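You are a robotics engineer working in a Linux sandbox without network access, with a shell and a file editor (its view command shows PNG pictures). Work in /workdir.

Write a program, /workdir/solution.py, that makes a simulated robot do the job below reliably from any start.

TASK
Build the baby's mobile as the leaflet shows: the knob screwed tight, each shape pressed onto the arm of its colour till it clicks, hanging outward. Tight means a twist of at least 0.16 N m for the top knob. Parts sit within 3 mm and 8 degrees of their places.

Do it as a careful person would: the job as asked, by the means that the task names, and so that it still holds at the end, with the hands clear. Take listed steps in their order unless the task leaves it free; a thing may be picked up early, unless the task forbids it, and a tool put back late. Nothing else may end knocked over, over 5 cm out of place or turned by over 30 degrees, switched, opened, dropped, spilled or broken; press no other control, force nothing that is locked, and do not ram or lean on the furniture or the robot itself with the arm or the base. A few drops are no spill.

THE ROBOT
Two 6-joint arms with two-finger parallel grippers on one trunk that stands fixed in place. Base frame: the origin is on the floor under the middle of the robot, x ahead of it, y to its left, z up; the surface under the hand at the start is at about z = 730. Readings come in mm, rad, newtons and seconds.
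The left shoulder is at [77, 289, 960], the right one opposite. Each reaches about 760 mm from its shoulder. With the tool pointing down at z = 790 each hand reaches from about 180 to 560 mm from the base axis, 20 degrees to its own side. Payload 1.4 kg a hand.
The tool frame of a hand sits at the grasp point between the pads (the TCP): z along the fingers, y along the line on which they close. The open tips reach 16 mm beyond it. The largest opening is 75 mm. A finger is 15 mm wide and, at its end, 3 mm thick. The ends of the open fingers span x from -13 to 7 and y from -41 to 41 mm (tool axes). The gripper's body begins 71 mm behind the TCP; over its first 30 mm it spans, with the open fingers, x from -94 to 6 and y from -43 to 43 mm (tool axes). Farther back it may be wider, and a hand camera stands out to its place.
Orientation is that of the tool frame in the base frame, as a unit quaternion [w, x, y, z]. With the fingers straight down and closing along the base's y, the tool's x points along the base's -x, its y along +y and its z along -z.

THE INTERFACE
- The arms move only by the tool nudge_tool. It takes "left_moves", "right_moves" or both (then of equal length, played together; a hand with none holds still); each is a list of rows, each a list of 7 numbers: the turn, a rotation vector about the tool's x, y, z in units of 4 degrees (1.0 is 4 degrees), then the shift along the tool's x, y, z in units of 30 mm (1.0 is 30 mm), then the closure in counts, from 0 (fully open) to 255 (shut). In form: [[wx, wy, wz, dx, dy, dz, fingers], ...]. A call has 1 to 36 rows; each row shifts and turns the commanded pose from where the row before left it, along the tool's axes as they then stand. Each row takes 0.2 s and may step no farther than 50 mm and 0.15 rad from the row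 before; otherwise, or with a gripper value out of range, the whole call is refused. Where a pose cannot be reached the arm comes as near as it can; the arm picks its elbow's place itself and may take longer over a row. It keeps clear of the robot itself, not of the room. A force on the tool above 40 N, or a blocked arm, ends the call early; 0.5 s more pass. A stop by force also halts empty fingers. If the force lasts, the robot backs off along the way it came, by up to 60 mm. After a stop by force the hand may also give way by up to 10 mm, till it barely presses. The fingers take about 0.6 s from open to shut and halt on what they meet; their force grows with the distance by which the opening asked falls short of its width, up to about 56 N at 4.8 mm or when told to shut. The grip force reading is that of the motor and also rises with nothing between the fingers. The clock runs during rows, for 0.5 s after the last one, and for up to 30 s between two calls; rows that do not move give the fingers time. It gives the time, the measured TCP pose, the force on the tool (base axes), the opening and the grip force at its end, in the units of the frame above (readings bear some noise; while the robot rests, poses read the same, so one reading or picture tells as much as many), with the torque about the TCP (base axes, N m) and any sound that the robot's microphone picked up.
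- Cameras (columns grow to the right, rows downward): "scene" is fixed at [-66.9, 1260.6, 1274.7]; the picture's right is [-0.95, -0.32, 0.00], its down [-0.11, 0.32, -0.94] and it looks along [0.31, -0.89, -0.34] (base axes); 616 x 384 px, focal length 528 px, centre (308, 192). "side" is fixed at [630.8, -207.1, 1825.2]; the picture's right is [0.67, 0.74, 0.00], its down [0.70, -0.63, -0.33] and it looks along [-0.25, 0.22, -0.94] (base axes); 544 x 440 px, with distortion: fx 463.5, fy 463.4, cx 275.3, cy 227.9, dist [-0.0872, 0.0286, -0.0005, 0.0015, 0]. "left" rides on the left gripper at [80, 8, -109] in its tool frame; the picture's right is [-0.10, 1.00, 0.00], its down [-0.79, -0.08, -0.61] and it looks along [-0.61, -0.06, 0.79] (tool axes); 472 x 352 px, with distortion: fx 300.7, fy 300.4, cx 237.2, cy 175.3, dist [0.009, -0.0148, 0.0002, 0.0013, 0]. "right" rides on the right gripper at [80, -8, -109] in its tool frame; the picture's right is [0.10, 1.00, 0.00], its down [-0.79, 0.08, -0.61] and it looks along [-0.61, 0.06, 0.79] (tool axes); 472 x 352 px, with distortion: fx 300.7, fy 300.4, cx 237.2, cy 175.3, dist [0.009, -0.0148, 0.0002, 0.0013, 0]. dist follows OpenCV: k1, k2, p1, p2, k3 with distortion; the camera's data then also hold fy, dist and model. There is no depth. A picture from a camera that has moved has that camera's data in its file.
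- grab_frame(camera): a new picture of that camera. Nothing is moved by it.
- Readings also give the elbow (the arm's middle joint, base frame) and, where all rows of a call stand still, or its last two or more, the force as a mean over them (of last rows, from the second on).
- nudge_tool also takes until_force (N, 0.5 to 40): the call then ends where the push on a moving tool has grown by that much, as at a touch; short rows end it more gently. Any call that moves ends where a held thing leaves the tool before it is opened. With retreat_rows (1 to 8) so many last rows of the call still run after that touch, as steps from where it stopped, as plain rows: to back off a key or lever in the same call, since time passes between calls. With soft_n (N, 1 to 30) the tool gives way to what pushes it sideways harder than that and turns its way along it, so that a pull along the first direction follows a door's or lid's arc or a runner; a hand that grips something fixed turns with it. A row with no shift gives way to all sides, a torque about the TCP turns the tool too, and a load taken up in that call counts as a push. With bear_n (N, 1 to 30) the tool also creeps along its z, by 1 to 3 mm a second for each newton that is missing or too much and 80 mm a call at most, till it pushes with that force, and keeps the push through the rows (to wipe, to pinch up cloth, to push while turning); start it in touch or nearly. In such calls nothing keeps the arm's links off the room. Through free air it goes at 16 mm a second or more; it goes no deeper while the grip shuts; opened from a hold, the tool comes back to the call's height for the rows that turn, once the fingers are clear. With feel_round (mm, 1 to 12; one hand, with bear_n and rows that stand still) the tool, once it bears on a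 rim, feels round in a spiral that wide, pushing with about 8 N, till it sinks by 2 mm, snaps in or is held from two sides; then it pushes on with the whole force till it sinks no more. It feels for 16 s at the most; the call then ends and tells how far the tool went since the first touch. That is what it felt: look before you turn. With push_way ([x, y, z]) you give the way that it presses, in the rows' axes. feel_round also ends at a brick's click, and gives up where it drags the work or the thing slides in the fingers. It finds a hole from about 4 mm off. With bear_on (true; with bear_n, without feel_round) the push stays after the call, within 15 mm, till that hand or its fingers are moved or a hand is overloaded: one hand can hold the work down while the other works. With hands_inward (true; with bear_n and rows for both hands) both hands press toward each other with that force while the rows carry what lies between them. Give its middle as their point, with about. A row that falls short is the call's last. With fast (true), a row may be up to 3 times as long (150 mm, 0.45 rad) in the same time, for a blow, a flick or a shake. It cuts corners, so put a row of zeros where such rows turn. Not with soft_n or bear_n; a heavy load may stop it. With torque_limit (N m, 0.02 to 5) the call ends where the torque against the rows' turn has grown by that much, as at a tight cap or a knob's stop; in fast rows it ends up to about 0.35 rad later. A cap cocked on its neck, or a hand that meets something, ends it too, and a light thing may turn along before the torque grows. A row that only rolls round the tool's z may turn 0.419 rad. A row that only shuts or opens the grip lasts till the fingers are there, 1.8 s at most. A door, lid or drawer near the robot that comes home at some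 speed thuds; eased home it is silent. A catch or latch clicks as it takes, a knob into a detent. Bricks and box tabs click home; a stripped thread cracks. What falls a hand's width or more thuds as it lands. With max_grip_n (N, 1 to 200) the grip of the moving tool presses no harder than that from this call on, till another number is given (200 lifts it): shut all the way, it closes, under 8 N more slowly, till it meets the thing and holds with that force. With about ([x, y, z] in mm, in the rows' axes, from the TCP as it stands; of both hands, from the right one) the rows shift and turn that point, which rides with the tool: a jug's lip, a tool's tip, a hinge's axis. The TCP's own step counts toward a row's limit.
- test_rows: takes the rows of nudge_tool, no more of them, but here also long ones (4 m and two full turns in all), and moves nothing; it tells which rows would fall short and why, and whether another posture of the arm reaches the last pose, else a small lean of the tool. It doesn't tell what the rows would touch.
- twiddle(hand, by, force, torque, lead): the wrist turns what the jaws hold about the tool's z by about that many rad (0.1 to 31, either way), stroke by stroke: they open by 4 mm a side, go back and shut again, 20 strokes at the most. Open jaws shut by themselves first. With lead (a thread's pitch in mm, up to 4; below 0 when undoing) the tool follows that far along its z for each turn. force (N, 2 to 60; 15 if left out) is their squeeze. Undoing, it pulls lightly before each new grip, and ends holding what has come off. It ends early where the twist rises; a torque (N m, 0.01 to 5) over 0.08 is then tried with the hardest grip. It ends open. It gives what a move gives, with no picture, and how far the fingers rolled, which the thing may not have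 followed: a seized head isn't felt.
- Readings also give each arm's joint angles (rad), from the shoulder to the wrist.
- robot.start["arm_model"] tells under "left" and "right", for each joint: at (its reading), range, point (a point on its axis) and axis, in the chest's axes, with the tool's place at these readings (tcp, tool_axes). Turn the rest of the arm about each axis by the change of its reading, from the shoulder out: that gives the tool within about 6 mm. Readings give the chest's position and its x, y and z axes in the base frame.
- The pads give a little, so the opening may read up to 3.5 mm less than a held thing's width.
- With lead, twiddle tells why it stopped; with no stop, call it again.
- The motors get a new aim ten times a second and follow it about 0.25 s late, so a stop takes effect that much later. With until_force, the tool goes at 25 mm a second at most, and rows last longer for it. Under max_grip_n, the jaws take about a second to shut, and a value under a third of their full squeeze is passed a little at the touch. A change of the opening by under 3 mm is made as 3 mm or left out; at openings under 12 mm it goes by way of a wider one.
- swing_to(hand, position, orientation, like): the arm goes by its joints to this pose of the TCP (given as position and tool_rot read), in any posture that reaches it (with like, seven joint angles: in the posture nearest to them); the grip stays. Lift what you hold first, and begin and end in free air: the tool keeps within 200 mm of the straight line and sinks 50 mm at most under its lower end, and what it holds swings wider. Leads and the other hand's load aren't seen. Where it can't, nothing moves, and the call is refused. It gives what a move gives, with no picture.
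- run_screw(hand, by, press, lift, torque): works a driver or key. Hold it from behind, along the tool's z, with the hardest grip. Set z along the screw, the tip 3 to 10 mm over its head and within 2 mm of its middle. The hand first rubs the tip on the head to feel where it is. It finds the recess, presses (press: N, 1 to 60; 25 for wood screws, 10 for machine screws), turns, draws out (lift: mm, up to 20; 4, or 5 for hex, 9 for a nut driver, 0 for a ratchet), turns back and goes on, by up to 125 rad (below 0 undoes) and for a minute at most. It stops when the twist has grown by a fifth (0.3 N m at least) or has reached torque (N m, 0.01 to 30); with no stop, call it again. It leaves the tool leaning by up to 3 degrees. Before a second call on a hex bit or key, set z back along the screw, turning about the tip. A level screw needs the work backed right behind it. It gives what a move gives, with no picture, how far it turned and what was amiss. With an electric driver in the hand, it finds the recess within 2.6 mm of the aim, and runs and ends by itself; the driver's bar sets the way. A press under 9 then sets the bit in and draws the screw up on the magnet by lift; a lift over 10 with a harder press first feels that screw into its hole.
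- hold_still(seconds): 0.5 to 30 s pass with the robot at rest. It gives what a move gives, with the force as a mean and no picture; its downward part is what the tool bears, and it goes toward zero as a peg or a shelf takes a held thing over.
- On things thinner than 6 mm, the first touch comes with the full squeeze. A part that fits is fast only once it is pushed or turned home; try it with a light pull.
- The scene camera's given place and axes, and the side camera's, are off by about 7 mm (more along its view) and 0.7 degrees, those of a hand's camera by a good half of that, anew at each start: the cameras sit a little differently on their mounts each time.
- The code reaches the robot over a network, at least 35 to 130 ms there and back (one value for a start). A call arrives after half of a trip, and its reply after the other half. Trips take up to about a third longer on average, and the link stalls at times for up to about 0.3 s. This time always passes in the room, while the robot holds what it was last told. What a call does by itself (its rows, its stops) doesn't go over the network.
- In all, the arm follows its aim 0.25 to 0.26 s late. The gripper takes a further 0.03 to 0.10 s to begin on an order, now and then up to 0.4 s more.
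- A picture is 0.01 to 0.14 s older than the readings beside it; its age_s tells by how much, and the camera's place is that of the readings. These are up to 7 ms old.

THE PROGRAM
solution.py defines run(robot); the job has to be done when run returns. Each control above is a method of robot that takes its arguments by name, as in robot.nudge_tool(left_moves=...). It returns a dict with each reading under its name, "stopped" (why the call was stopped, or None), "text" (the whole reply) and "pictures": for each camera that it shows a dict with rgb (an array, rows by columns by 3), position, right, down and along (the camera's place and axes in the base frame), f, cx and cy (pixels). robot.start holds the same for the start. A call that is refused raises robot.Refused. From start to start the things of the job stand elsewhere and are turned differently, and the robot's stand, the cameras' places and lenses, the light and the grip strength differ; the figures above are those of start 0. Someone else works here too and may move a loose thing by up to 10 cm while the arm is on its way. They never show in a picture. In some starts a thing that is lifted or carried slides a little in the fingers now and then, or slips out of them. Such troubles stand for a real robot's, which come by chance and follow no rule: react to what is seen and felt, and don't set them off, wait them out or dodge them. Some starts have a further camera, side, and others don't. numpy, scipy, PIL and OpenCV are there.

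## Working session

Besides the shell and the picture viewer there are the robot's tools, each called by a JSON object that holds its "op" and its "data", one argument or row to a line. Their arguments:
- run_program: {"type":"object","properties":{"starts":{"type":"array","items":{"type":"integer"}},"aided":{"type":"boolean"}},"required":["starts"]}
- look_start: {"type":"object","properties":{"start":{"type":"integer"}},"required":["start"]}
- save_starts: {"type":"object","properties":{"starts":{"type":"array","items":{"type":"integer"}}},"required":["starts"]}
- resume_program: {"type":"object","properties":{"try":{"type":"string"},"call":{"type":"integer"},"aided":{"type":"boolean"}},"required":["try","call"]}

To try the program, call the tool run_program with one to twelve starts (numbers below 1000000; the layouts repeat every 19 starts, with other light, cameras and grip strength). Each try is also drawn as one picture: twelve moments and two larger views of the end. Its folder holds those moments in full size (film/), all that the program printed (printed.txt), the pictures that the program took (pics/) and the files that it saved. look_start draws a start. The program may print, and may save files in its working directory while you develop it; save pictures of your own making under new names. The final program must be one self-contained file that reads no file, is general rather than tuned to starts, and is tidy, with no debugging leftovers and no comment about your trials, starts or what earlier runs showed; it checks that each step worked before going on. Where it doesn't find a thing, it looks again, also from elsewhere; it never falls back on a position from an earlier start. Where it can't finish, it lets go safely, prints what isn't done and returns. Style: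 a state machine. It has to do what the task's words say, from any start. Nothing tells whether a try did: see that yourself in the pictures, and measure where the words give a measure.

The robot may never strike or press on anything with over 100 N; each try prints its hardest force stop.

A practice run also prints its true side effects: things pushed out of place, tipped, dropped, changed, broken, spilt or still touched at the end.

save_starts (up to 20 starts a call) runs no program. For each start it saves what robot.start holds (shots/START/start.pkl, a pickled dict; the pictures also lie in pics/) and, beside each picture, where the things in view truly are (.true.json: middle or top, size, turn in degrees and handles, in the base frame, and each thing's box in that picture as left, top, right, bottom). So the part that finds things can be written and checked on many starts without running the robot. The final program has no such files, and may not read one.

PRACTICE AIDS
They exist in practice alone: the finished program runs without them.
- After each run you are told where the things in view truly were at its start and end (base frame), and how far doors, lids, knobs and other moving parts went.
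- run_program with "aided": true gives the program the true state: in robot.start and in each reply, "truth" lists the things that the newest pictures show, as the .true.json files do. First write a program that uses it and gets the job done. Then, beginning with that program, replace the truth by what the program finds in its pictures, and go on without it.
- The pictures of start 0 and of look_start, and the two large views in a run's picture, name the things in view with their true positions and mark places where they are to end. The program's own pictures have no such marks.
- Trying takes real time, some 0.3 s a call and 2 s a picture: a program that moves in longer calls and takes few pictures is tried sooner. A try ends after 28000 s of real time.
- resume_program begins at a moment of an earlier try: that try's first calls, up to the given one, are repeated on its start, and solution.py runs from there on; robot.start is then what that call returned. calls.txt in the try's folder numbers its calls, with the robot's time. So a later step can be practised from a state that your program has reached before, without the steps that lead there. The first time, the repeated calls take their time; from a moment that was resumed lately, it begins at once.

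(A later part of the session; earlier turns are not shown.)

```bash
cd /workdir; cat > /tmp/s4.py <<'E'
import itertools
for run in sys.argv[1:]:
    R=pickle.load(open(f'runs/{run}/servo.pkl','rb'))
    for (side,tag),g in itertools.groupby(R,lambda r:r[:2]):
        g=list(g);E=[]
        for _,_,c,q,P,ja in g:
            # refine the first three joints on the position, with the wrist as its readings have it
            q=q.copy();q[3:]=np.array(ja)[4:]
            for _ in range(3):
                p,a,T=arm_chain(side,q);J=np.cross(a[:3],T[:3,3]-p[:3]);q[:3]+=np.linalg.solve(J.T,P[:3,3]-T[:3,3])
            E.append(1000*(c-q))
        E=np.array(E)
        if 'dither' in tag: print(side[0],tag,'mean',E.mean(0)[:3].round(1),'std',E.std(0)[:3].round(1))
        else: j=int(tag.split()[1][1])-1;print(side[0],'%-11s'%tag,' '.join('%3.0f'%x for x in E[:,j]),'| other std',E.std(0)[[k for k in range(3) if k!=j]].round(1))
E
dev/r.sh /tmp/s4.py 034_start1 034_start2
```

```text
l stair j3 1   -3  -4  -3  -6  -4  -1   1  -1  -4  -8 -13  -3  -5  -3   1  -2   0  -2  -3  -2  -3  -2   3   2 | other std [1.8 2.1]
l stair j3 4   -1  -3  -5  -7  -9 -10 -14 -15 -13 -12 -14 -17 -17 -11 -10  -9  -6 -10  -7  -5  -5  -5   0   3 | other std [1.4 3.3]
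l stair j2 1    0   2   4   5   7  11  11  11  11  13  -1   1  -1  -2  -4  -6  -7  -7  -7  -2  -4  -5  -7  -1 | other std [1.  4.5]
l stair j2 4    1   3   5   7   9  10  11  14  12  12  14  17  15  12  10   9   7   6   3   1  -1  -3  -4  -5 | other std [0.9 3.6]
l stair j1 1    4   4   5   1   4   4   2   2   0   0  -1   0 | other std [1.5 0.4]
l stair j1 4    1   3   4   4   5   6   4   5   5   3   2   4 | other std [0.8 1.5]
l step j3 1     0   2  -4  -3   4  -3  -1  -3  -3  -4   2   1 | other std [1.5 0.8]
l step j3 4    -3  -0   1  -1  -7  -1  -1  -4  -4   2  -4  -2 | other std [1.6 1.5]
l step j3 10   -5  -5  -2  -0  -1   1  -6  -0  -2   5  -1   2 | other std [0.7 2.1]
l step j2 1     7  -1   6   1   1  -4   6  -1   7  -1   5  -3 | other std [1.6 2.2]
l step j2 4     3  -5   2  -5   2  -8   2  -2   6  -9   5  -6 | other std [1.8 2.6]
l step j2 10    2  -4   1  -5   3  -8   7  -5   4  -6   3  -6 | other std [2.1 2.9]
l dither 6 mean [0.  0.2 1.8] std [0.7 1.6 1.3]
l dither 12 mean [-2.   0.9  4.6] std [1.2 1.9 2.2]
r stair j3 1    5   4   2   3   3   0  -3   1   1  -3  -1  -1  -3  -0   1  -0  -2   2   0   4   4   3   6   4 | other std [1.9 2.5]
r stair j3 4    6   6  -1  -2   0  -3  -1  -1  -2  -2  -0  -2  -4  -3   1   0   3   3   1   3   1   3   2   2 | other std [2.6 2.4]
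r stair j2 1   -3  -2   0   2  -2  -0   1   2   1   2   5   6   5   3   1  -4  -5  -6  -9  -5  -6  -7  -9 -11 | other std [1.3 1.9]
r stair j2 4   -9  -7  -5  -4  -2  -5  -5  -3  -6  -4  -6  -4  -6  -8  -9 -11 -13 -16  -6  -8 -10 -12  -6  -7 | other std [1.4 4. ]
r stair j1 1   -2   0   0   3   0   0  -1  -1  -3  -1  -1  -3 | other std [1.  0.2]
r stair j1 4   -1   2  -1   2   3   5   3   1   3   1   1  -1 | other std [0.3 0.6]
r step j3 1     0   2   2   1   3  -0   5   0   4   3   1  -2 | other std [1.5 1.1]
r step j3 4     3   2  -0  -2  -1   2  -2   0  -2  -0  -2  -3 | other std [1.3 0.9]
r step j3 10    1   0   4  -0   2   4   1   6  -2   0  -2  -2 | other std [2.2 2.1]
r step j2 1     3  -3   3  -3   6  -2   5  -6  -1  -9   1 -10 | other std [1.3 1.7]
r step j2 4    -4  -9  -3  -8   0  -8   5   3   9  -3   4  -3 | other std [0.9 3.7]
r step j2 10    5  -1   4  -2   9  -4   8  -4   6  -4   4  -7 | other std [0.9 2.1]
r dither 6 mean [-2.7 -3.8  0.2] std [0.9 2.2 1.9]
r dither 12 mean [-1.9 -3.2  0.7] std [1.  1.5 1.9]
l stair j3 1   -2  -6  -4  -7  -5  -5  -6  -3   0   2  -5  -7 -11 -10  -8  -5  -0   3   3   0  -0  -4  -6  -2 | other std [1.6 1.8]
l stair j3 4   -0  -3  -8 -11 -16  -9 -12 -16 -14 -19 -19 -17 -19 -18 -18 -17 -16 -16 -10  -5  -7  -8  -4  -3 | other std [2.5 3.9]
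l stair j2 1    3   5   4   3   5   7   2   3   5   6   8   9   7   2  -1  -1  -2  -4  -0  -2  -3  -5  -4  -3 | other std [1.2 2. ]
l stair j2 4    0   2   5   7   9  11  12  14  16  18  19  20  16  14  12  11   9   8   5   4   1  -0  -1  -3 | other std [0.9 4. ]
l stair j1 1    2   2   3   2   1  -1   3   3   1   0   2   0 | other std [1.1 1.2]
l stair j1 4    2   3   3   4   4   4   7   3   1   3   0  -0 | other std [0.6 1.7]
l step j3 1    -6  -5  -9  -8  -2  -7  -1  -6  -5 -12  -7 -12 | other std [1.5 1. ]
l step j3 4    -4  -4  -4  -1  -7  -8  -8   1   1  -4  -7  -3 | other std [1.5 2. ]
l step j3 10   -7   1  -3  -2  -4  -1  -7  -0  -5  -1   3   6 | other std [1.4 2.3]
l step j2 1    -1  -6   1  -4  -0 -10   2  -9   4  -4   5  -6 | other std [1.7 2.1]
l step j2 4    -0  -3   2  -1   2  -5   7  -2   9  -2   5  -1 | other std [1.3 1.8]
l step j2 10    4  -1   4  -2   3  -7   4  -7   2  -6   6  -5 | other std [0.9 3. ]
l dither 6 mean [-1.   1.4 -0.1] std [1.5 1.8 3.5]
l dither 12 mean [-2.6  1.5  2.6] std [1.2 1.7 2.6]
r stair j3 1   -0  -5  -3  -1   0  -3  -3  -2  -2  -2  -3  -1  -3  -1   0  -1  -4  -2   1  -1  -4  -5  -2   1 | other std [2.2 2.7]
r stair j3 4    2  -1  -1   1  -0  -7  -1  -5  -4  -3  -1  -4  -6  -6  -1  -3  -3  -2  -0   0  -1   0   3   1 | other std [2.5 2.3]
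r stair j2 1   -3  -2  -1   1   2  -1   2   2   4   2   3   5   3  -1  -3  -5  -7 -10 -11 -12 -13  -2  -4  -6 | other std [1.4 2.9]
r stair j2 4   -5  -3  -1   1   1  -8  -6  -3  -2  -6  -6  -5  -8  -9 -12 -12 -10 -12 -12 -14  -5  -7  -8  -5 | other std [1.7 4.3]
r stair j1 1   -2  -0   1  -2   2   5   3  -0   1  -1  -1  -1 | other std [1.5 2.9]
r stair j1 4    1   3   3   2   4   6   4   2   3  -1   1  -1 | other std [0.4 0.2]
r step j3 1    -1  -2   4   1   2   0   1   2   0   5   4   4 | other std [1.8 1.1]
r step j3 4    -1   1   2   1   0   2   2  -1  -3  -5   1  -1 | other std [1.6 1.8]
r step j3 10   -1  -2   2   0   1   2   0  -2  -1   7  -3   4 | other std [2.5 2.5]
r step j2 1    -4  -7  -2  -8  -2 -10  -3 -10   1  -2   3 -11 | other std [1.9 3. ]
r step j2 4    -5 -10  -5 -12   1  -9   1  -7   2  -6   4  -7 | other std [2.7 2.3]
r step j2 10    1  -6   1  -5  -1  -1   3  -8  -0  -8   5  -8 | other std [1.7 1.7]
r dither 6 mean [ 3.4 -5.3  4.5] std [1.6 2.1 2.2]
r dither 12 mean [ 7.  -6.2  7.6] std [1.7 2.3 2.2]
```

```bash
cd /workdir; sed -n 20,23p runs/034_start1/calls.txt | cut -c1-300; cat > /tmp/s5.py <<'E'
import itertools
for run in sys.argv[2:]:
  for dec in eval(sys.argv[1]):
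    R=pickle.load(open(f'runs/{run}/servo.pkl','rb'));C=pickle.load(open(f'runs/{run}/calls.pkl','rb'))
    out=[];cmd={};k=0;drift={s:np.eye(4) for s in SIDES};ex={s:np.eye(4) for s in SIDES}
    for n,name,kw,o in C:
        s='left' if 'left_moves' in kw else 'right'
        for r in kw[s+'_moves']:
            ex[s]=ex[s]@untwist(np.array([*(30*np.array(r[3:6])),*(4*DEGREE*np.array(r[:3]))]))
            r=np.round(r,dec);drift[s]=drift[s]@untwist(np.array([*(30*np.array(r[3:6])),*(4*DEGREE*np.array(r[:3]))]))
        if k<len(R) and R[k][0]==s and np.allclose(R[k][4][:3,3],o[s+'_position']):
            side,tag,c,q,P,ja=R[k];k+=1
            c=arm_joints(s,tool_pose(s,c)@inverse(ex[s])@drift[s]);q=q.copy();q[3:]=np.array(ja)[4:]
            for _ in range(3):
                p,a,T=arm_chain(side,q);J=np.cross(a[:3],T[:3,3]-p[:3]);q[:3]+=np.linalg.solve(J.T,P[:3,3]-T[:3,3])
            out.append((side,tag,1000*(c-q)))
    print(run,dec,k,len(R))
    for (side,tag),g in itertools.groupby(out,lambda r:r[:2]):
        E=np.array([x[2] for x in g])
        if 'dither' in tag: print(side[0],tag,'mean',E.mean(0)[:3].round(1),'std',E.std(0)[:3].round(1))
        else: j=int(tag.split()[1][1])-1;print(side[0],'%-11s'%tag,' '.join('%3.0f'%x for x in E[:,j]),'| other std',E.std(0)[[k for k in range(3) if k!=j]].round(1))
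E
dev/r.sh /tmp/s5.py "[2]" 034_start1 034_start2
```

```text
20 20.9 s nudge_tool
21 21.7 s nudge_tool
22 22.5 s nudge_tool
23 23.4 s nudge_tool
034_start1 2 440 440
l stair j3 1   -5  -6  -6  -8  -6  -3  -1  -2  -6 -10 -15  -5  -7  -4  -1  -4  -2  -4  -5  -5  -5  -4   1  -1 | other std [1.9 2.1]
l stair j3 4   -3  -4  -6  -7  -9  -9 -12 -13 -11  -9 -10 -12 -14  -7  -7  -7  -4  -9  -7  -5  -5  -6  -2   0 | other std [5.  1.3]
l stair j2 1    1   2   4   5   6   9  10   9   9  10  -4  -2  -4  -4  -6  -7  -8  -8  -8  -2  -3  -5  -6   0 | other std [1.2 4.4]
l stair j2 4    2   4   6   8  10  11  12  15  13  13  15  18  16  13  11  10   8   7   4   2   1  -1  -3  -4 | other std [ 3.4 13.1]
l stair j1 1    3   2   3   0   2   3   1   0  -1  -1  -2  -1 | other std [1.6 0.4]
l stair j1 4   -2  -1  -3  -4  -5  -5  -5  -3  -1  -2  -0   2 | other std [0.9 1.8]
l step j3 1    -2  -1  -6  -6   1  -6  -4  -5  -5  -6   0  -1 | other std [1.6 0.8]
l step j3 4    -2  -2   2  -2  -9  -3  -3  -6  -2   1  -1  -3 | other std [1.8 1.8]
l step j3 10   -6  -6  -3  -2  -0  -0  -5  -2  -5   4  -4   0 | other std [2.4 1.9]
l step j2 1     8   0   7   2   3  -2   8   1  10   2   8   0 | other std [1.6 2.4]
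l step j2 4     5  -2   4  -2   2  -5   2   1   8  -6   7  -2 | other std [2.4 3. ]
l step j2 10    9  -0   8  -1   2  -4   6  -1   8  -3   8  -2 | other std [3.3 4.5]
l dither 6 mean [  1.    5.3 -10.7] std [1.  3.  5.3]
l dither 12 mean [  2.2   5.9 -23.3] std [1.2 1.9 5. ]
r stair j3 1    5   3   1   1   1  -2  -6  -3  -3  -8  -6  -6  -7  -5  -3  -4  -5  -0  -2   2   3   2   6   4 | other std [2.  2.7]
r stair j3 4    7   7   1   1   3   1   3   4   3   3   6   4   2   3   6   5   7   6   4   5   3   4   3   3 | other std [1.8 4.6]
r stair j2 1   -1  -0   2   3  -1   1   2   3   1   3   5   7   5   4   2  -3  -4  -5  -7  -3  -5  -6  -8  -9 | other std [1.3 1.7]
r stair j2 4   -7  -4  -2  -0   2  -1  -0   2  -1   2   0   3  -0  -2  -3  -6  -9 -11  -2  -5  -7 -10  -3  -6 | other std [1.7 6.2]
r stair j1 1   -1   1   1   4   2   2   1   1  -1   1   1  -0 | other std [1.9 2.1]
r stair j1 4   -0   1  -4  -2  -3  -3  -3  -3   0  -0   2   1 | other std [0.5 0.6]
r step j3 1     9  10  11   9  12   8  13   8  12  10   7   4 | other std [1.5 1.3]
r step j3 4    11   8   8   5   5   8   4   7   8   6   8   4 | other std [2.  1.3]
r step j3 10    8   7  11   6   2  10   1  12  15   7  15   4 | other std [2.7 4.7]
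r step j2 1    -0  -5  -0  -6   4  -4   2  -8  -3 -12  -2 -13 | other std [1.5 1.7]
r step j2 4    -5 -12  -5 -12  -5 -11   0  -0   5  -6   0  -6 | other std [0.9 3.2]
r step j2 10    2  -4   2  -5  12  -7  12  -6  -1  -7  -4  -9 | other std [1.  5.7]
r dither 6 mean [ 3.2  5.2 -2.1] std [1.3 4.8 3.3]
r dither 12 mean [ 0.3 17.8 -9.3] std [1.8 4.2 3.7]
034_start2 2 440 440
l stair j3 1   -0  -4  -2  -5  -2  -3  -4  -0   3   4  -3  -4  -8  -7  -5  -3   2   5   6   3   2  -2  -4   0 | other std [1.4 1.8]
l stair j3 4    2  -0  -4  -6 -11  -4  -6 -10  -7 -12 -12  -9 -11 -10 -11 -10 -10 -11  -6  -1  -4  -5  -2  -1 | other std [5.6 1.5]
l stair j2 1    2   4   2   1   3   4  -2  -1   1   2   4   4   2  -3  -5  -5  -6  -7  -3  -4  -5  -6  -5  -3 | other std [1.2 2.9]
l stair j2 4   -0   2   4   6   8  10  11  13  15  17  18  20  16  14  11  10   8   7   5   3  -0  -1  -2  -3 | other std [ 3.6 13.6]
l stair j1 1    3   3   5   3   2   0   5   4   2   1   3   2 | other std [1.5 1.2]
l stair j1 4    2   1  -0  -1  -3  -4  -0  -2  -2   1  -0   1 | other std [1.1 2.2]
l step j3 1    -3  -3  -6  -6  -1  -5  -0  -4  -3 -10  -4 -10 | other std [1.8 0.9]
l step j3 4     1  -1   2   2  -5  -6  -5   4   8  -1  -1   0 | other std [1.6 2.4]
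l step j3 10   -3   4   0   1   1   1  -2   2  -4   1   5   8 | other std [2.2 2.1]
l step j2 1    -2  -6   1  -5   0 -10   2  -9   5  -3   6  -5 | other std [1.8 2.7]
l step j2 4    -0  -1   2   0   1  -3   6  -1  10  -0   6   1 | other std [1.8 2.2]
l step j2 10   10   1  10  -0   0  -5   1  -5   5  -4   9  -3 | other std [2.5 5.4]
l dither 6 mean [ 2.6  4.6 -8.2] std [1.7 3.  4.7]
l dither 12 mean [  4.2   4.7 -20.8] std [1.9 2.8 7. ]
r stair j3 1    2  -3  -2  -0   0  -3  -4  -3  -4  -4  -6  -5  -5  -3  -2  -3  -4  -2   1  -0  -3  -4  -0   3 | other std [1.5 2.7]
r stair j3 4    5   3   3   5   5  -1   5   2   3   4   7   4   2   2   7   4   3   4   5   5   3   4   6   4 | other std [2.7 4.4]
r stair j2 1   -4  -3  -2  -0   1  -2   0   0   3   0   1   3   1  -3  -5  -7  -9 -11 -12 -14 -14  -3  -5  -7 | other std [1.4 2. ]
r stair j2 4   -5  -3  -1   2   2  -6  -4  -1   1  -3  -2  -1  -5  -6  -9 -10  -8 -10 -11 -14  -4  -7  -9  -6 | other std [3.1 6.1]
r stair j1 1   -2  -0   1  -2   2   4   3  -1   1  -1  -1  -1 | other std [1.8 2.9]
r stair j1 4   -0  -1  -2  -4  -4  -3  -4  -4  -2  -4  -0  -1 | other std [0.3 0.2]
r step j3 1     3   0   7   4   4   3   3   4   2   7   6   7 | other std [1.8 1.4]
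r step j3 4     3   3   6   4   2   5   4   1   3  -2   7   2 | other std [1.7 1.6]
r step j3 10    1   0   5   3  -3   5  -4   0  12   9  10   7 | other std [2.7 5. ]
r step j2 1    -3  -6  -0  -6  -0  -8  -1  -8   2   1   5  -8 | other std [2.  3.3]
r step j2 4    -1  -7  -0  -9   2  -6   3  -4   4  -3   6  -4 | other std [2.7 2.1]
r step j2 10    4  -2   4  -1   9   2  13  -5  -2  -5   3  -5 | other std [1.9 4.8]
r dither 6 mean [ 1.1  5.9 -4. ] std [2.1 2.4 2.5]
r dither 12 mean [-1.9 15.  -9.6] std [1.7 4.5 3.6]
```

```bash
cd /workdir; cat > /tmp/s6.py <<'E'
R=pickle.load(open(f'runs/{sys.argv[1]}/servo.pkl','rb'));C=pickle.load(open(f'runs/{sys.argv[1]}/calls.pkl','rb'))
F={tuple(o[s+'_position']):o[s+'_force'] for n,name,kw,o in C for s in SIDES if s+'_moves' in kw}
f=lambda v:' '.join('%5.1f'%x for x in v);c0=None
for side,tag,c,q,P,ja in R:
    if side==sys.argv[2] and tag in sys.argv[3:]:
        q=q.copy();q[3:]=np.array(ja)[4:]
        for _ in range(3):
            p,a,T=arm_chain(side,q);J=np.cross(a[:3],T[:3,3]-p[:3]);q[:3]+=np.linalg.solve(J.T,P[:3,3]-T[:3,3])
        if c0 is None: c0=c
        out=unit((P[:3,3]-SHOULDERS[side])*(1,1,0));B=np.array([out,np.cross(UP,out),UP])
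        print(tag[6:],'c',f(1000*(c-c0)[1:3]),'q',f(1000*(q-c0)),'| err',f(B@(P[:3,3]-tool_pose(side,c)[:3,3])),'| F',f(B@F[tuple(P[:3,3])]))
E
dev/r.sh /tmp/s6.py 034_start2 left "stair j3 4" "stair j2 4"
```

```text
j3 4 c   0.0   0.0 q   1.6   0.1   0.2  -0.8  -4.0   5.6 | err   0.3  -1.4  -0.1 | F   3.0  -0.2   2.0
j3 4 c   0.0   2.0 q   1.0   0.4   5.5  -0.8  -4.0   5.6 | err  -0.5  -1.2  -1.3 | F   3.8  -0.4   1.9
j3 4 c   0.0   4.0 q   3.5  -2.3  12.0  -0.8  -2.0   5.6 | err  -1.6  -1.6  -1.8 | F   4.3   0.0   1.8
j3 4 c   0.0   6.0 q   1.4  -5.3  16.6  -0.8  -2.0   5.6 | err  -2.3  -0.8  -1.7 | F   4.1  -1.3   1.9
j3 4 c   0.0   8.0 q   2.6  -9.6  24.2  -4.8  -2.0   5.6 | err  -2.8  -1.2  -1.9 | F   3.6   0.2   2.0
j3 4 c   0.0  10.0 q   0.8  -7.9  19.0  -4.8  -4.0   5.6 | err  -1.1  -1.0  -0.1 | F   0.9  -0.4   2.4
j3 4 c   0.0  12.0 q  -1.8  -9.2  23.9  -4.8  -4.0   4.6 | err  -1.9  -0.0  -0.7 | F   2.9  -1.6   1.7
j3 4 c   0.0  14.0 q  -1.3  -9.8  30.4  -4.8  -4.0   4.6 | err  -2.9  -0.1  -1.9 | F   3.8  -0.8   0.8
j3 4 c   0.0  16.0 q  -0.7  -9.2  30.1  -4.8  -4.0   4.6 | err  -2.4  -0.4  -1.4 | F   1.4  -0.8   0.7
j3 4 c   0.0  18.0 q  -0.9 -11.2  37.3  -7.8  -2.0   4.6 | err  -3.0   0.1  -2.1 | F   4.0  -0.6   1.2
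j3 4 c   0.0  20.0 q  -4.4 -13.0  39.5 -11.8  -4.0   0.6 | err  -2.2   1.0  -1.4 | F  -0.1  -0.7  -1.2
j3 4 c   0.0  22.0 q  -4.4 -13.0  39.5 -11.8  -4.0   0.6 | err  -1.8   1.0  -0.8 | F  -0.1  -0.7  -1.2
j3 4 c   0.0  20.0 q  -4.6 -13.3  39.2 -11.8  -4.0   0.6 | err  -2.2   1.1  -1.2 | F  -2.5  -0.6  -2.2
j3 4 c   0.0  18.0 q  -4.3  -9.2  35.7 -11.8  -4.0   0.6 | err  -1.7   0.9  -2.0 | F  -1.1   0.3  -1.4
j3 4 c   0.0  16.0 q  -5.0 -10.4  34.1 -11.8  -4.0   0.6 | err  -1.8   1.2  -1.8 | F   1.7  -0.7   1.2
j3 4 c   0.0  14.0 q  -5.3  -9.8  30.8 -11.8  -4.0  -1.4 | err  -1.5   1.3  -1.5 | F  -3.2   0.4  -2.4
j3 4 c   0.0  12.0 q  -3.0  -9.6  27.7 -11.8  -4.0  -1.4 | err  -1.3   0.5  -1.3 | F  -0.9   0.3  -1.0
j3 4 c   0.0  10.0 q  -2.9  -9.9  26.2 -11.8  -4.0  -1.4 | err  -1.4   0.5  -1.3 | F  -2.2  -0.1  -3.3
j3 4 c   0.0   8.0 q  -3.8  -7.4  18.4 -11.8  -4.0  -1.4 | err   0.0   0.7  -0.3 | F  -4.4   0.5  -2.5
j3 4 c   0.0   6.0 q  -1.2  -4.9  11.1  -7.8  -4.0  -1.4 | err   0.4  -0.2   0.4 | F  -3.5   1.3  -1.6
j3 4 c   0.0   4.0 q  -3.5  -5.1  11.4  -6.8  -4.0  -1.4 | err  -0.3   0.6  -0.3 | F   2.1  -0.9   0.8
j3 4 c   0.0   2.0 q  -1.2  -4.8  10.1  -6.8  -4.0  -1.4 | err  -0.5  -0.2  -0.7 | F  -2.4   0.5  -2.8
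j3 4 c   0.0   0.0 q  -2.4  -3.5   4.3  -6.8  -4.0  -1.4 | err   0.4   0.2   0.2 | F  -3.8   0.6  -2.6
j3 4 c   0.0  -2.0 q  -2.5  -1.7   1.2  -6.8  -4.0  -1.4 | err   0.7   0.2  -0.1 | F  -4.8   0.8  -2.5
j2 4 c   2.0  -2.0 q  -0.1   1.8   2.6  -4.8  -2.0  -1.4 | err  -0.0  -0.3  -1.1 | F   4.5   0.5   1.2
j2 4 c   4.0  -2.0 q  -0.3   1.5   2.9  -4.8  -2.0  -1.4 | err  -0.1  -0.2  -0.5 | F   4.3  -1.2   1.0
j2 4 c   6.0  -2.0 q  -2.6   1.4   3.8  -4.8  -4.0  -1.4 | err  -0.4   0.3  -0.1 | F   0.6  -0.4  -0.5
j2 4 c   8.0  -2.0 q  -1.6   0.9   5.6  -4.8  -4.0  -1.4 | err  -0.9   0.0   0.1 | F   4.2  -1.5   0.6
j2 4 c  10.0  -2.0 q  -1.0   1.4   5.9  -4.8  -4.0  -1.4 | err  -1.0  -0.2   0.5 | F   1.6  -0.7   0.5
j2 4 c  12.0  -2.0 q  -0.9   1.2   6.5  -4.8  -4.0  -1.4 | err  -1.2  -0.2   1.0 | F   2.5  -0.6   1.9
j2 4 c  14.0  -2.0 q   0.5   2.4   9.0  -4.8  -4.0  -1.4 | err  -1.8  -0.6   0.5 | F   1.6   0.0   1.6
j2 4 c  16.0  -2.0 q   0.4   2.4   8.4  -4.8  -4.0  -1.4 | err  -1.7  -0.6   1.3 | F  -1.0   0.3   0.0
j2 4 c  18.0  -2.0 q   0.5   2.4   9.0  -4.8  -4.0  -1.4 | err  -1.9  -0.6   1.8 | F   1.6   0.0   1.6
j2 4 c  20.0  -2.0 q  -0.4   2.5  13.2  -4.8  -4.0  -1.4 | err  -3.0  -0.2   1.0 | F   1.9  -1.0   2.4
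j2 4 c  22.0  -2.0 q   0.6   3.3  13.0  -4.8  -4.0  -1.4 | err  -3.0  -0.5   1.5 | F  -3.6   0.8  -1.6
j2 4 c  24.0  -2.0 q   0.4   3.6  13.3  -4.8  -4.0  -1.4 | err  -3.1  -0.5   1.9 | F  -1.0  -0.0   0.5
j2 4 c  22.0  -2.0 q   0.2   5.5  11.7  -4.8  -4.0  -1.4 | err  -2.6  -0.5   1.2 | F  -4.3   1.2  -2.0
j2 4 c  20.0  -2.0 q  -0.9   5.6   8.2  -4.8  -4.0  -1.4 | err  -1.7  -0.2   1.6 | F  -2.5   0.6  -1.6
j2 4 c  18.0  -2.0 q  -0.9   5.9   7.6  -4.8  -4.0  -1.4 | err  -1.5  -0.2   1.1 | F  -3.7   0.9  -2.0
j2 4 c  16.0  -2.0 q  -0.5   5.0   4.2  -4.8  -4.0  -1.4 | err  -0.7  -0.4   1.8 | F  -4.6   1.0  -2.4
j2 4 c  14.0  -2.0 q  -2.2   4.9   4.3  -4.8  -4.0  -1.4 | err  -0.7   0.2   1.2 | F  -0.5   0.2   1.0
j2 4 c  12.0  -2.0 q  -0.9   4.2   5.3  -4.8  -4.0  -1.4 | err  -0.9  -0.2   0.4 | F   1.4   0.9   0.6
j2 4 c  10.0  -2.0 q  -0.7   4.7   4.5  -4.8  -4.0  -1.4 | err  -0.6  -0.3  -0.1 | F  -1.8   1.2  -2.6
j2 4 c   8.0  -2.0 q  -0.5   4.4   4.1  -4.8  -4.0  -1.4 | err  -0.5  -0.4  -0.6 | F  -2.1   1.2  -1.1
j2 4 c   6.0  -2.0 q  -2.3   5.4   0.4  -4.8  -4.0  -1.4 | err   0.5   0.1  -0.3 | F  -2.9   0.6  -2.3
j2 4 c   4.0  -2.0 q   0.4   4.4   1.1  -4.8  -4.0  -1.4 | err   0.4  -0.8  -0.9 | F   1.6  -0.1  -1.0
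j2 4 c   2.0  -2.0 q  -2.0   3.2   1.0  -4.8  -4.0  -1.4 | err   0.4   0.0  -1.1 | F  -1.6   0.5  -1.4
j2 4 c  -0.0  -2.0 q  -1.1   2.7  -1.2  -4.8  -4.0  -1.4 | err   1.0  -0.3  -0.9 | F   1.2  -0.5  -1.2
```

```bash
cd /workdir; dev/r.sh /tmp/s6.py 034_start2 right "stair j3 4" "stair j2 4" | awk 'NR%2==0'; python3 - <<'E'
import pickle
C=pickle.load(open('/workdir/runs/034_start2/calls.pkl','rb'))
for n in (5,30,80,225,250,300): print(C[n][2])
print(C[30][3]['text'])
E
```

```text
j3 4 c   0.0   2.0 q  -0.6   2.6   2.7   0.7  -3.0  -4.8 | err  -0.5   0.1  -0.9 | F   2.8  -0.4   1.3
j3 4 c   0.0   6.0 q   0.1   0.6   5.3   0.7  -3.0  -1.8 | err  -0.0   0.4  -0.0 | F   0.9   0.3   0.0
j3 4 c   0.0  10.0 q   0.4  -1.3  16.6   0.7  -3.0   0.2 | err  -2.0   0.6  -1.4 | F   4.5  -0.2   0.3
j3 4 c   0.0  14.0 q   3.8  -1.5  19.0   0.7  -3.0   0.2 | err  -1.6   1.5  -1.0 | F   2.7   0.8   1.4
j3 4 c   0.0  18.0 q   3.1  -0.2  21.2   0.7  -3.0   2.2 | err  -1.1   1.4  -0.8 | F   1.5   0.2   0.9
j3 4 c   0.0  22.0 q   5.9  -1.0  26.2   0.7  -3.0   7.2 | err  -1.3   2.3  -0.9 | F   0.3  -1.6   0.7
j3 4 c   0.0  18.0 q   4.4   0.9  24.0   0.7  -3.0   7.2 | err  -1.8   1.9  -1.8 | F  -3.3   0.0  -0.7
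j3 4 c   0.0  14.0 q   9.4   3.8  16.8   0.7   1.0   7.2 | err  -0.9   2.7  -1.7 | F   3.0  -0.7   1.9
j3 4 c   0.0  10.0 q   5.4   4.8  11.6   0.7   1.0   5.2 | err  -0.7   1.5  -1.6 | F  -1.8  -0.4  -0.5
j3 4 c   0.0   6.0 q   3.6   4.0   5.9   0.7  -1.0   5.2 | err  -0.1   1.4  -1.0 | F   0.5   0.1  -1.4
j3 4 c   0.0   2.0 q   3.2   4.3   1.8   0.7  -1.0   5.2 | err  -0.1   1.3  -1.1 | F  -0.3  -0.0  -0.5
j3 4 c   0.0  -2.0 q   1.9   5.8  -3.4   0.7  -1.0   5.2 | err   0.2   0.9  -1.1 | F  -3.7   0.8  -1.7
j2 4 c   4.0  -2.0 q  -1.0   7.0  -4.2   0.7  -1.0   4.2 | err   0.5   0.1  -0.2 | F   2.5  -0.0   1.2
j2 4 c   8.0  -2.0 q  -2.2   6.8  -1.8   0.7  -1.0   4.2 | err  -0.2  -0.3   0.2 | F   1.3   0.6   1.2
j2 4 c  12.0  -2.0 q   0.8  19.6  -8.0   0.7   1.0   4.2 | err   1.4   0.3  -0.4 | F  -4.7   0.2  -2.0
j2 4 c  16.0  -2.0 q   0.8  19.2  -7.9   0.7   1.0   4.2 | err   1.5   0.3   0.7 | F   0.1   0.1   0.4
j2 4 c  20.0  -2.0 q   0.1  26.1 -12.9   2.7   1.0   4.2 | err   2.4   0.1   1.3 | F   0.5   0.7  -0.2
j2 4 c  24.0  -2.0 q   0.9  29.1 -12.8   2.7   1.0   4.2 | err   2.4   0.3   1.5 | F  -0.1   0.3   1.6
j2 4 c  20.0  -2.0 q   2.2  29.4 -13.5   2.7   1.0   4.2 | err   2.5   0.7   0.6 | F  -1.5  -0.3  -2.5
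j2 4 c  16.0  -2.0 q  -0.6  28.2 -13.9   2.7   1.0   4.2 | err   2.5  -0.1  -0.1 | F   2.6   0.9  -0.2
j2 4 c  12.0  -2.0 q   0.8  23.8 -11.5   2.7   1.0   4.2 | err   1.9   0.3  -0.6 | F   3.0  -0.0   0.8
j2 4 c   8.0  -2.0 q   2.1  22.3 -11.5   2.7   1.0   4.2 | err   1.8   0.6  -1.2 | F   0.6  -0.9  -1.1
j2 4 c   4.0  -2.0 q  -2.4  10.9  -3.5   2.7  -1.0   4.2 | err  -0.3  -0.3  -1.4 | F   0.2   0.5  -1.6
j2 4 c   0.0  -2.0 q   2.4   5.4  -3.4   2.7   1.0   4.2 | err  -0.3   0.7  -1.0 | F   3.6   0.5   0.1
{'left_moves': [[-0.01429, 0.02308, 0.00915, 0.02214, 0.00902, 0.01182, 0]]}
{'left_moves': [[-0.00357, 0.00577, 0.00229, 0.00553, 0.00225, 0.00296, 0], [-0.00357, 0.00577, 0.00229, 0.00553, 0.00225, 0.00296, 0], [-0.00357, 0.00577, 0.00229, 0.00553, 0.00225, 0.00296, 0], [-0.00357, 0.00577, 0.00229, 0.00553, 0.00225, 0.00296, 0]]}
{'left_moves': [[-0.00357, 0.00577, 0.00229, 0.00252, -0.00035, 0.00483, 0], [-0.00357, 0.00577, 0.00229, 0.00252, -0.00035, 0.00483, 0], [-0.00357, 0.00577, 0.00229, 0.00252, -0.00035, 0.00483, 0], [-0.00357, 0.00577, 0.00229, 0.00252, -0.00035, 0.00483, 0]]}
{'right_moves': [[0.00857, 0.02705, -0.00392, 0.02191, -0.00511, 0.01262, 0]]}
{'right_moves': [[0.00214, 0.00676, -0.00098, 0.00548, -0.00128, 0.00316, 0], [0.00214, 0.00676, -0.00098, 0.00548, -0.00128, 0.00316, 0], [0.00214, 0.00676, -0.00098, 0.00548, -0.00128, 0.00316, 0], [0.00214, 0.00676, -0.00098, 0.00548, -0.00128, 0.00316, 0]]}
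{'right_moves': [[0.00214, 0.00676, -0.00098, 0.0014, 0.00014, 0.00403, 0], [0.00214, 0.00676, -0.00098, 0.0014, 0.00014, 0.00403, 0], [0.00214, 0.00676, -0.00098, 0.0014, 0.00014, 0.00403, 0], [0.00214, 0.00676, -0.00098, 0.0014, 0.00014, 0.00403, 0]]}
clock: 30.6
left_position: [295.7, 52.1, 986.2]
left_tool_rot: [0.269, 0.127, 0.954, -0.03]
left_force: [2.6, -2.5, 2.0]
left_wrist_torque: [0.0, 0.11, 0.03]
left_opening: 75.1
left_finger_force: 0.0
left_joint angles: [0.901, -0.007, 0.0, 1.843, 0.855, 1.894, 0.56]
left_elbow: [70.9, 286.0, 1224.2]
right_position: [262.5, -373.2, 1046.0]
right_tool_rot: [0.046, 0.176, 0.983, -0.008]
right_force: [1.3, -1.0, -0.2]
right_wrist_torque: [-0.04, -0.03, 0.06]
right_opening: 75.1
right_finger_force: 0.1
right_joint angles: [-0.347, -0.101, 0.0, 1.644, 1.504, 1.573, 0.007]
right_elbow: [53.9, -297.9, 1223.0]
left joints allow a turn about the tool's z of: [2.793, -1.396]
chest position: [0.1, -0.1, 959.9]
chest axes: [[1.0, 0.0, 0.0], [0.0, 1.0, 0.0], [0.0, 0.0, 1.0]]
```

```bash
cd /workdir; cat > /tmp/s7.py <<'E'
import itertools
def rnd(v,d): return np.array(v) if d is None else np.round(v,d)
def score(run,hyp):
    R=pickle.load(open(f'runs/{run}/servo.pkl','rb'));C=pickle.load(open(f'runs/{run}/calls.pkl','rb'))
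    res=[]
    for s in SIDES:
        calls=[(kw[s+'_moves'],o) for n,name,kw,o in C if s+'_moves' in kw];RR=[r for r in R if r[0]==s]
        i0=next(i for i,(m,o) in enumerate(calls) if np.allclose(RR[0][4][:3,3],o[s+'_position']))
        T=tool_pose(s,RR[0][2]);E=[]
        for (rows,o),r in zip(calls[i0+1:],RR[1:]):
            for k,row in enumerate(rows):
                w,t=rnd(row[:3],hyp.get('rw')),rnd(row[3:6],hyp.get('rt'))
                T=T@frame(rnd(30*t,hyp.get('mm')),rnd(4*DEGREE*w,hyp.get('rad')))
                if not hyp.get('call') or k==len(rows)-1:
                    T=frame(rnd(T[:3,3],hyp.get('P')),Rotation.from_quat(rnd(Rotation.from_matrix(T[:3,:3]).as_quat(),hyp.get('Q'))).as_matrix())
            E.append(1000*(arm_joints(s,T)-r[3]))
        res.append(np.std(E,0))
    return np.array(res)
for hyp in [{},{'rw':2},{'rt':2},{'rw':3,'rt':3},{'rad':3},{'rad':4},{'mm':1},{'P':1},{'Q':4},{'Q':3},{'P':1,'Q':4},{'P':1,'Q':3,'call':1},{'P':1,'Q':4,'call':1},{'P':1,'call':1}]:
    print(hyp,np.mean([score(r,hyp) for r in ('034_start1','034_start2')],0).round(1).tolist())
E
dev/r.sh /tmp/s7.py
```

```text
{} [[1.9, 4.8, 4.9, 3.1, 1.4, 2.4], [2.7, 4.0, 4.3, 2.4, 1.7, 3.3]]
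{'rw': 2} [[3.4, 5.9, 6.2, 4.2, 6.0, 2.9], [3.8, 4.3, 4.2, 2.9, 3.6, 4.4]]
{'rt': 2} [[5.6, 4.3, 7.8, 7.2, 2.7, 5.6], [3.0, 7.9, 5.9, 5.9, 1.9, 4.1]]
{'rw': 3, 'rt': 3} [[2.2, 4.8, 4.4, 3.1, 1.4, 2.5], [2.8, 3.9, 4.1, 2.2, 1.8, 3.6]]
{'rad': 3} [[2.6, 5.1, 6.1, 8.3, 3.6, 4.0], [3.2, 7.7, 8.4, 8.1, 4.1, 4.8]]
{'rad': 4} [[2.0, 4.6, 4.9, 3.2, 1.6, 2.4], [2.7, 3.9, 4.2, 2.2, 1.8, 3.4]]
{'mm': 1} [[1.6, 3.7, 3.5, 2.6, 1.4, 2.8], [1.8, 3.5, 2.7, 2.3, 1.8, 3.4]]
{'P': 1} [[2.1, 4.4, 3.6, 2.5, 1.4, 2.5], [2.7, 4.2, 4.4, 2.5, 1.7, 3.2]]
{'Q': 4} [[1.8, 5.7, 6.6, 5.0, 1.7, 2.4], [2.8, 4.1, 4.5, 2.7, 1.7, 3.2]]
{'Q': 3} [[2.4, 5.1, 6.9, 9.4, 3.2, 17.1], [3.6, 8.3, 9.0, 8.0, 4.1, 6.1]]
{'P': 1, 'Q': 4} [[2.2, 5.2, 4.9, 4.1, 1.6, 2.6], [2.8, 4.3, 4.4, 2.4, 1.6, 3.1]]
{'P': 1, 'Q': 3, 'call': 1} [[2.1, 6.6, 7.5, 6.4, 2.0, 2.8], [2.7, 5.5, 5.3, 4.0, 4.0, 3.7]]
{'P': 1, 'Q': 4, 'call': 1} [[2.0, 4.6, 5.1, 3.3, 1.4, 2.4], [2.8, 4.0, 4.3, 2.4, 1.6, 3.3]]
{'P': 1, 'call': 1} [[1.9, 4.5, 5.0, 3.3, 1.3, 2.4], [2.8, 4.0, 4.3, 2.4, 1.6, 3.3]]
```

```bash
cd /workdir; sed -i "s/rnd(4\*DEGREE\*w,hyp.get('rad'))/rnd(rnd(4*w,hyp.get('deg'))*DEGREE,hyp.get('rad'))/; s/^for hyp in .*/for hyp in [{'mm':1}|h for h in ({},{'rad':4},{'rad':3},{'deg':1},{'deg':2},{'Q':4},{'P':1},{'P':1,'call':1},{'Q':4,'call':1},{'Q':5},{'rw':3})]:/" /tmp/s7.py; dev/r.sh /tmp/s7.py
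```

```text
{'mm': 1} [[1.6, 3.7, 3.5, 2.6, 1.4, 2.8], [1.8, 3.5, 2.7, 2.3, 1.8, 3.4]]
{'mm': 1, 'rad': 4} [[1.5, 3.6, 3.4, 2.6, 1.5, 2.7], [1.9, 3.5, 2.7, 2.3, 1.9, 3.4]]
{'mm': 1, 'rad': 3} [[2.2, 5.8, 7.4, 8.7, 3.5, 3.9], [2.6, 7.4, 7.3, 7.6, 4.2, 4.4]]
{'mm': 1, 'deg': 1} [[2.9, 6.6, 9.0, 10.2, 5.1, 6.1], [4.0, 6.7, 6.7, 6.5, 3.6, 11.2]]
{'mm': 1, 'deg': 2} [[1.5, 3.4, 3.2, 2.5, 1.7, 2.9], [1.8, 3.5, 2.8, 2.5, 2.0, 3.5]]
{'mm': 1, 'Q': 4} [[1.7, 4.5, 4.7, 4.0, 2.0, 2.9], [1.8, 3.6, 2.9, 2.4, 1.7, 3.3]]
{'mm': 1, 'P': 1} [[2.0, 4.2, 5.1, 3.8, 1.4, 2.8], [2.3, 3.7, 3.3, 2.3, 1.8, 3.4]]
{'mm': 1, 'P': 1, 'call': 1} [[1.7, 3.9, 3.6, 2.6, 1.4, 2.8], [2.0, 3.7, 3.1, 2.4, 1.9, 3.6]]
{'mm': 1, 'Q': 4, 'call': 1} [[1.6, 3.8, 3.6, 2.7, 1.4, 2.8], [1.8, 3.5, 2.8, 2.4, 1.8, 3.4]]
{'mm': 1, 'Q': 5} [[1.6, 3.7, 3.5, 2.6, 1.4, 2.8], [1.8, 3.5, 2.7, 2.3, 1.9, 3.4]]
{'mm': 1, 'rw': 3} [[1.6, 3.9, 3.7, 2.9, 1.4, 2.8], [1.8, 3.5, 2.7, 2.4, 1.8, 3.4]]
```

```bash
cd /workdir; sed -i "s/r=np.round(r,dec);drift\[s\]=.*/drift[s]=drift[s]@untwist(np.array([*(30*np.array(r[3:6])).round(1),*((4*np.array(r[:3])).round(2)*DEGREE)]))/" /tmp/s5.py; dev/r.sh /tmp/s5.py "[2]" 034_start1 034_start2
```

```text
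034_start1 2 440 440
l stair j3 1   -3  -3  -2  -5  -2   1   3   2  -1  -5 -10   0  -2   0   3   1   2  -0  -1  -1  -2  -1   3   2 | other std [1.8 2. ]
l stair j3 4   -0  -0  -1  -1  -3  -2  -4  -4  -1   2   1  -0  -2   3   3   2   4  -1  -0   1  -0  -2   1   2 | other std [0.9 1.2]
l stair j2 1   -0   2   3   5   6  10  11  10  11  12  -2   0  -2  -3  -5  -6  -8  -7  -8  -2  -4  -5  -7  -1 | other std [1.1 4.4]
l stair j2 4   -0   1   2   3   4   4   5   6   3   3   4   5   4   3   2   1   1   0  -1  -3  -3  -5  -5  -6 | other std [0.9 2.1]
l stair j1 1    4   4   5   1   4   4   2   2   0   0  -1   0 | other std [1.5 0.4]
l stair j1 4   -0   2   1   1   1   2   0   2   2   1   2   4 | other std [1.3 2.5]
l step j3 1    -0   1  -4  -4   4  -4  -1  -3  -3  -4   1   0 | other std [1.5 0.8]
l step j3 4    -3  -1   1  -1  -8  -2  -2  -5  -5   2  -4  -2 | other std [1.6 1.5]
l step j3 10   -6  -5  -2  -1  -1   1  -6  -1  -4   5  -2   1 | other std [0.7 1.9]
l step j2 1     7  -1   6   1   1  -3   6  -1   8  -0   5  -2 | other std [1.5 2.2]
l step j2 4     3  -5   3  -4   3  -8   3  -2   6  -8   5  -5 | other std [2.1 2.7]
l step j2 10    3  -3   3  -4   3  -7   7  -4   5  -5   5  -5 | other std [1.8 2.8]
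l dither 6 mean [ 1.2  0.1 -1.7] std [1.  1.4 1.1]
l dither 12 mean [ 1.7  0.5 -0.2] std [0.9 1.2 1.6]
r stair j3 1    4   4   2   3   4   2  -1   2   3  -1   1   2  -0   2   3   1  -0   3   1   4   5   3   6   3 | other std [1.7 2.2]
r stair j3 4    6   6  -0  -1   1  -1   1   1  -0   0   2   1  -2  -0   3   2   5   4   2   3   2   3   2   2 | other std [1.7 2.3]
r stair j2 1   -2  -1   1   2  -1   0   1   2   1   2   5   6   5   3   1  -4  -4  -6  -8  -4  -5  -6  -8 -10 | other std [1.3 1.5]
r stair j2 4   -7  -4  -2  -0   2  -0   1   3   0   3   2   4   1  -1  -2  -6  -8 -11  -2  -5  -7 -10  -4  -6 | other std [1.2 2.6]
r stair j1 1   -1   1   0   3   1   1  -0   0  -2  -0   0  -1 | other std [0.8 0.7]
r stair j1 4   -0   2  -2   0   0   1   0  -1   2   0   1  -0 | other std [1.  0.9]
r step j3 1     2   4   4   3   5   2   7   2   6   5   2  -0 | other std [1.5 1.1]
r step j3 4     6   4   2   0   2   4   1   2   1   2   1  -1 | other std [1.5 0.9]
r step j3 10    3   2   6   2   5   6   4   8   1   2   1  -0 | other std [1.8 2. ]
r step j2 1     3  -3   3  -3   7  -2   5  -5  -1  -9   2  -9 | other std [1.3 1.7]
r step j2 4    -3  -9  -2  -8  -1  -9   3   1   6  -5   2  -5 | other std [1.  2.3]
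r step j2 10   -0  -3  -1  -4   6  -6   5  -6   5  -6   2  -8 | other std [1.  1.7]
r dither 6 mean [-0.7 -3.1  3.1] std [0.9 1.4 1.4]
r dither 12 mean [-1.3 -2.   2.1] std [0.8 1.3 1.8]
034_start2 2 440 440
l stair j3 1   -2  -5  -3  -6  -3  -3  -4  -0   3   5  -2  -3  -7  -6  -5  -2   2   5   5   2   1  -4  -5  -2 | other std [1.5 1.7]
l stair j3 4    1  -1  -4  -5  -9  -0  -2  -5  -1  -5  -4  -1  -4  -4  -6  -6  -6  -8  -3   1  -3  -5  -3  -3 | other std [2.2 1.6]
l stair j2 1    3   5   3   3   5   6   1   2   4   6   8   8   6   1  -2  -2  -3  -5  -1  -3  -3  -5  -5  -3 | other std [1.2 2.1]
l stair j2 4   -1   1   2   3   4   5   5   6   7   8   8   9   6   5   4   4   3   2   1  -0  -2  -2  -2  -3 | other std [0.9 2.2]
l stair j1 1    1   2   3   2   1  -1   3   2   1   0   2   0 | other std [1.1 1.1]
l stair j1 4    1   1   1   1   0  -0   3   0  -1   1  -1  -1 | other std [0.7 1.3]
l step j3 1    -6  -5  -9  -8  -2  -7  -1  -7  -6 -12  -7 -13 | other std [1.5 1.1]
l step j3 4    -4  -4  -4  -1  -8  -9  -8   0   1  -4  -8  -3 | other std [1.5 2. ]
l step j3 10   -7   1  -4  -2  -4  -2  -7  -1  -7  -2   2   5 | other std [1.2 2.1]
l step j2 1    -0  -5   2  -4   0  -9   2  -9   5  -3   6  -6 | other std [1.6 2.2]
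l step j2 4    -0  -2   2  -1   3  -4   8  -2   9  -1   6   0 | other std [1.1 1.9]
l step j2 10    6   0   6  -1   3  -6   4  -6   4  -4   8  -3 | other std [0.8 2.8]
l dither 6 mean [ 0.1  1.3 -3.4] std [1.1 1.6 3.1]
l dither 12 mean [ 1.   1.2 -2. ] std [1.3 2.1 3. ]
r stair j3 1   -0  -5  -3  -0   1  -2  -1  -0  -0   1  -0   1   0   1   2   0  -2  -0   2  -0  -4  -5  -3   0 | other std [1.8 2.8]
r stair j3 4    2  -0  -1   1   1  -5   0  -3  -1  -1   1  -1  -3  -4   2  -1  -2  -0   1   1  -1   0   2   1 | other std [2.5 2.2]
r stair j2 1   -3  -1  -1   1   3  -1   2   2   4   2   3   5   3  -1  -3  -5  -7 -10 -11 -12 -13  -2  -3  -5 | other std [1.5 2.4]
r stair j2 4   -3  -1   1   4   5  -3  -1   2   5   1   2   3  -1  -3  -5  -7  -5  -7  -9 -11  -2  -5  -7  -5 | other std [2.1 2.8]
r stair j1 1   -1   1   2  -1   3   5   3   0   2  -0  -0   0 | other std [1.5 2.9]
r stair j1 4    2   2   2   0   2   3   1   0   2  -1   2   0 | other std [0.7 0.5]
r step j3 1    -1  -2   3   1   1   0   1   2   1   6   4   5 | other std [1.9 1.1]
r step j3 4     0   2   3   2   2   3   3  -0  -2  -4   3   0 | other std [1.6 1.7]
r step j3 10   -1  -1   3   1   3   3   2  -1   1   8  -0   5 | other std [2.3 2.4]
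r step j2 1    -3  -6  -1  -7  -1  -9  -2  -9   2  -0   4 -10 | other std [1.9 3.1]
r step j2 4    -3  -9  -3 -10   1  -7   2  -5   3  -5   4  -7 | other std [2.4 2.2]
r step j2 10   -2  -6  -2  -5  -2  -2   2  -9  -0  -8   4  -9 | other std [1.8 1.5]
r dither 6 mean [-0.1 -3.2  0.2] std [1.6 1.3 1.3]
r dither 12 mean [-0.9 -2.1 -0.8] std [1.7 2.2 2.6]
```

```bash
cd /workdir
python3 - <<'E'
import re
p='/workdir/src/g_move.py';s=open(p).read()
old=s[s.index('        poses = [self.command] + list(poses)\n'):s.index('        for first in range(0, len(rows), 36):')]
new='''        command, poses, rows = self.command, list(poses) or [self.command], []
        for pose in poses:
            step = (between(command, pose) / ROW_GRAIN).round() * ROW_GRAIN
            rows.append([*(step[3:] / (4 * DEGREE)).tolist(), *(step[:3] / 30).tolist(), self.closure])
            command = command @ untwist(step)
        rows += [[0] * 6 + [self.closure]] * rest
'''
s=s.replace(old,new).replace("        self.command = poses[-1]\n        return reply","        self.command = command\n        return reply")
s=s.replace("VIEW_RISE = -17","ROW_GRAIN = np.array([0.1] * 3 + [0.01 * DEGREE] * 3)  # the robot rounds each row to this\nVIEW_RISE = -17")
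s=s.replace("self.play([], rest=2)\n\n    def grip","self.play([])\n\n    def grip").replace("self.play([], rest=5, max","self.play([], rest=4, max")
open(p,'w').write(s)
E
cat > dev/x2.py <<'E'
EXP_AT=lambda j:True
def experiment(job):
    R=[]
    for side,q0 in (('left',np.array([.897,.05,1.85,.8,1.888,.564])),('right',np.array([.75,-.05,2.0,.95,1.7,.3]))):
        h=job.hands[side];h.other.travel(PARKED,polite=True);h.travel(q0,polite=True)
        def go(tag,qs,rest=0):
            h.play([tool_pose(side,q) for q in qs],rest=rest)
            R.append((side,tag,h.command.copy(),job.cell.read_pose(side),h.joints.copy()))
        for rep in range(8):
          for name,w,n in (('A',(2,6,6,0,0,0),8),('B',(2,6,6,15,15,15),8),('C',(2,8,4,15,15,15),5),('D',(2,8,-8,-25,25,25),8),('E',(0,0,0,0,0,0),1)):
            d=q0+RANDOM.normal(0,5,6)/1000;w=np.array(w)/1000
            go('pre',[d])
            go('dither '+name,[d+w*(1-i/n)*(-1)**i for i in range(n+1)])
            rows=(1,4)[rep%2]
            go(f'down {name} {rows}',[d+np.eye(6)[1]*0.028*(i+1)/rows for i in range(rows)])
    pickle.dump(R,open('servo.pkl','wb'))
E
./mk.py dev/x2.py
```

```text
(no output)
```

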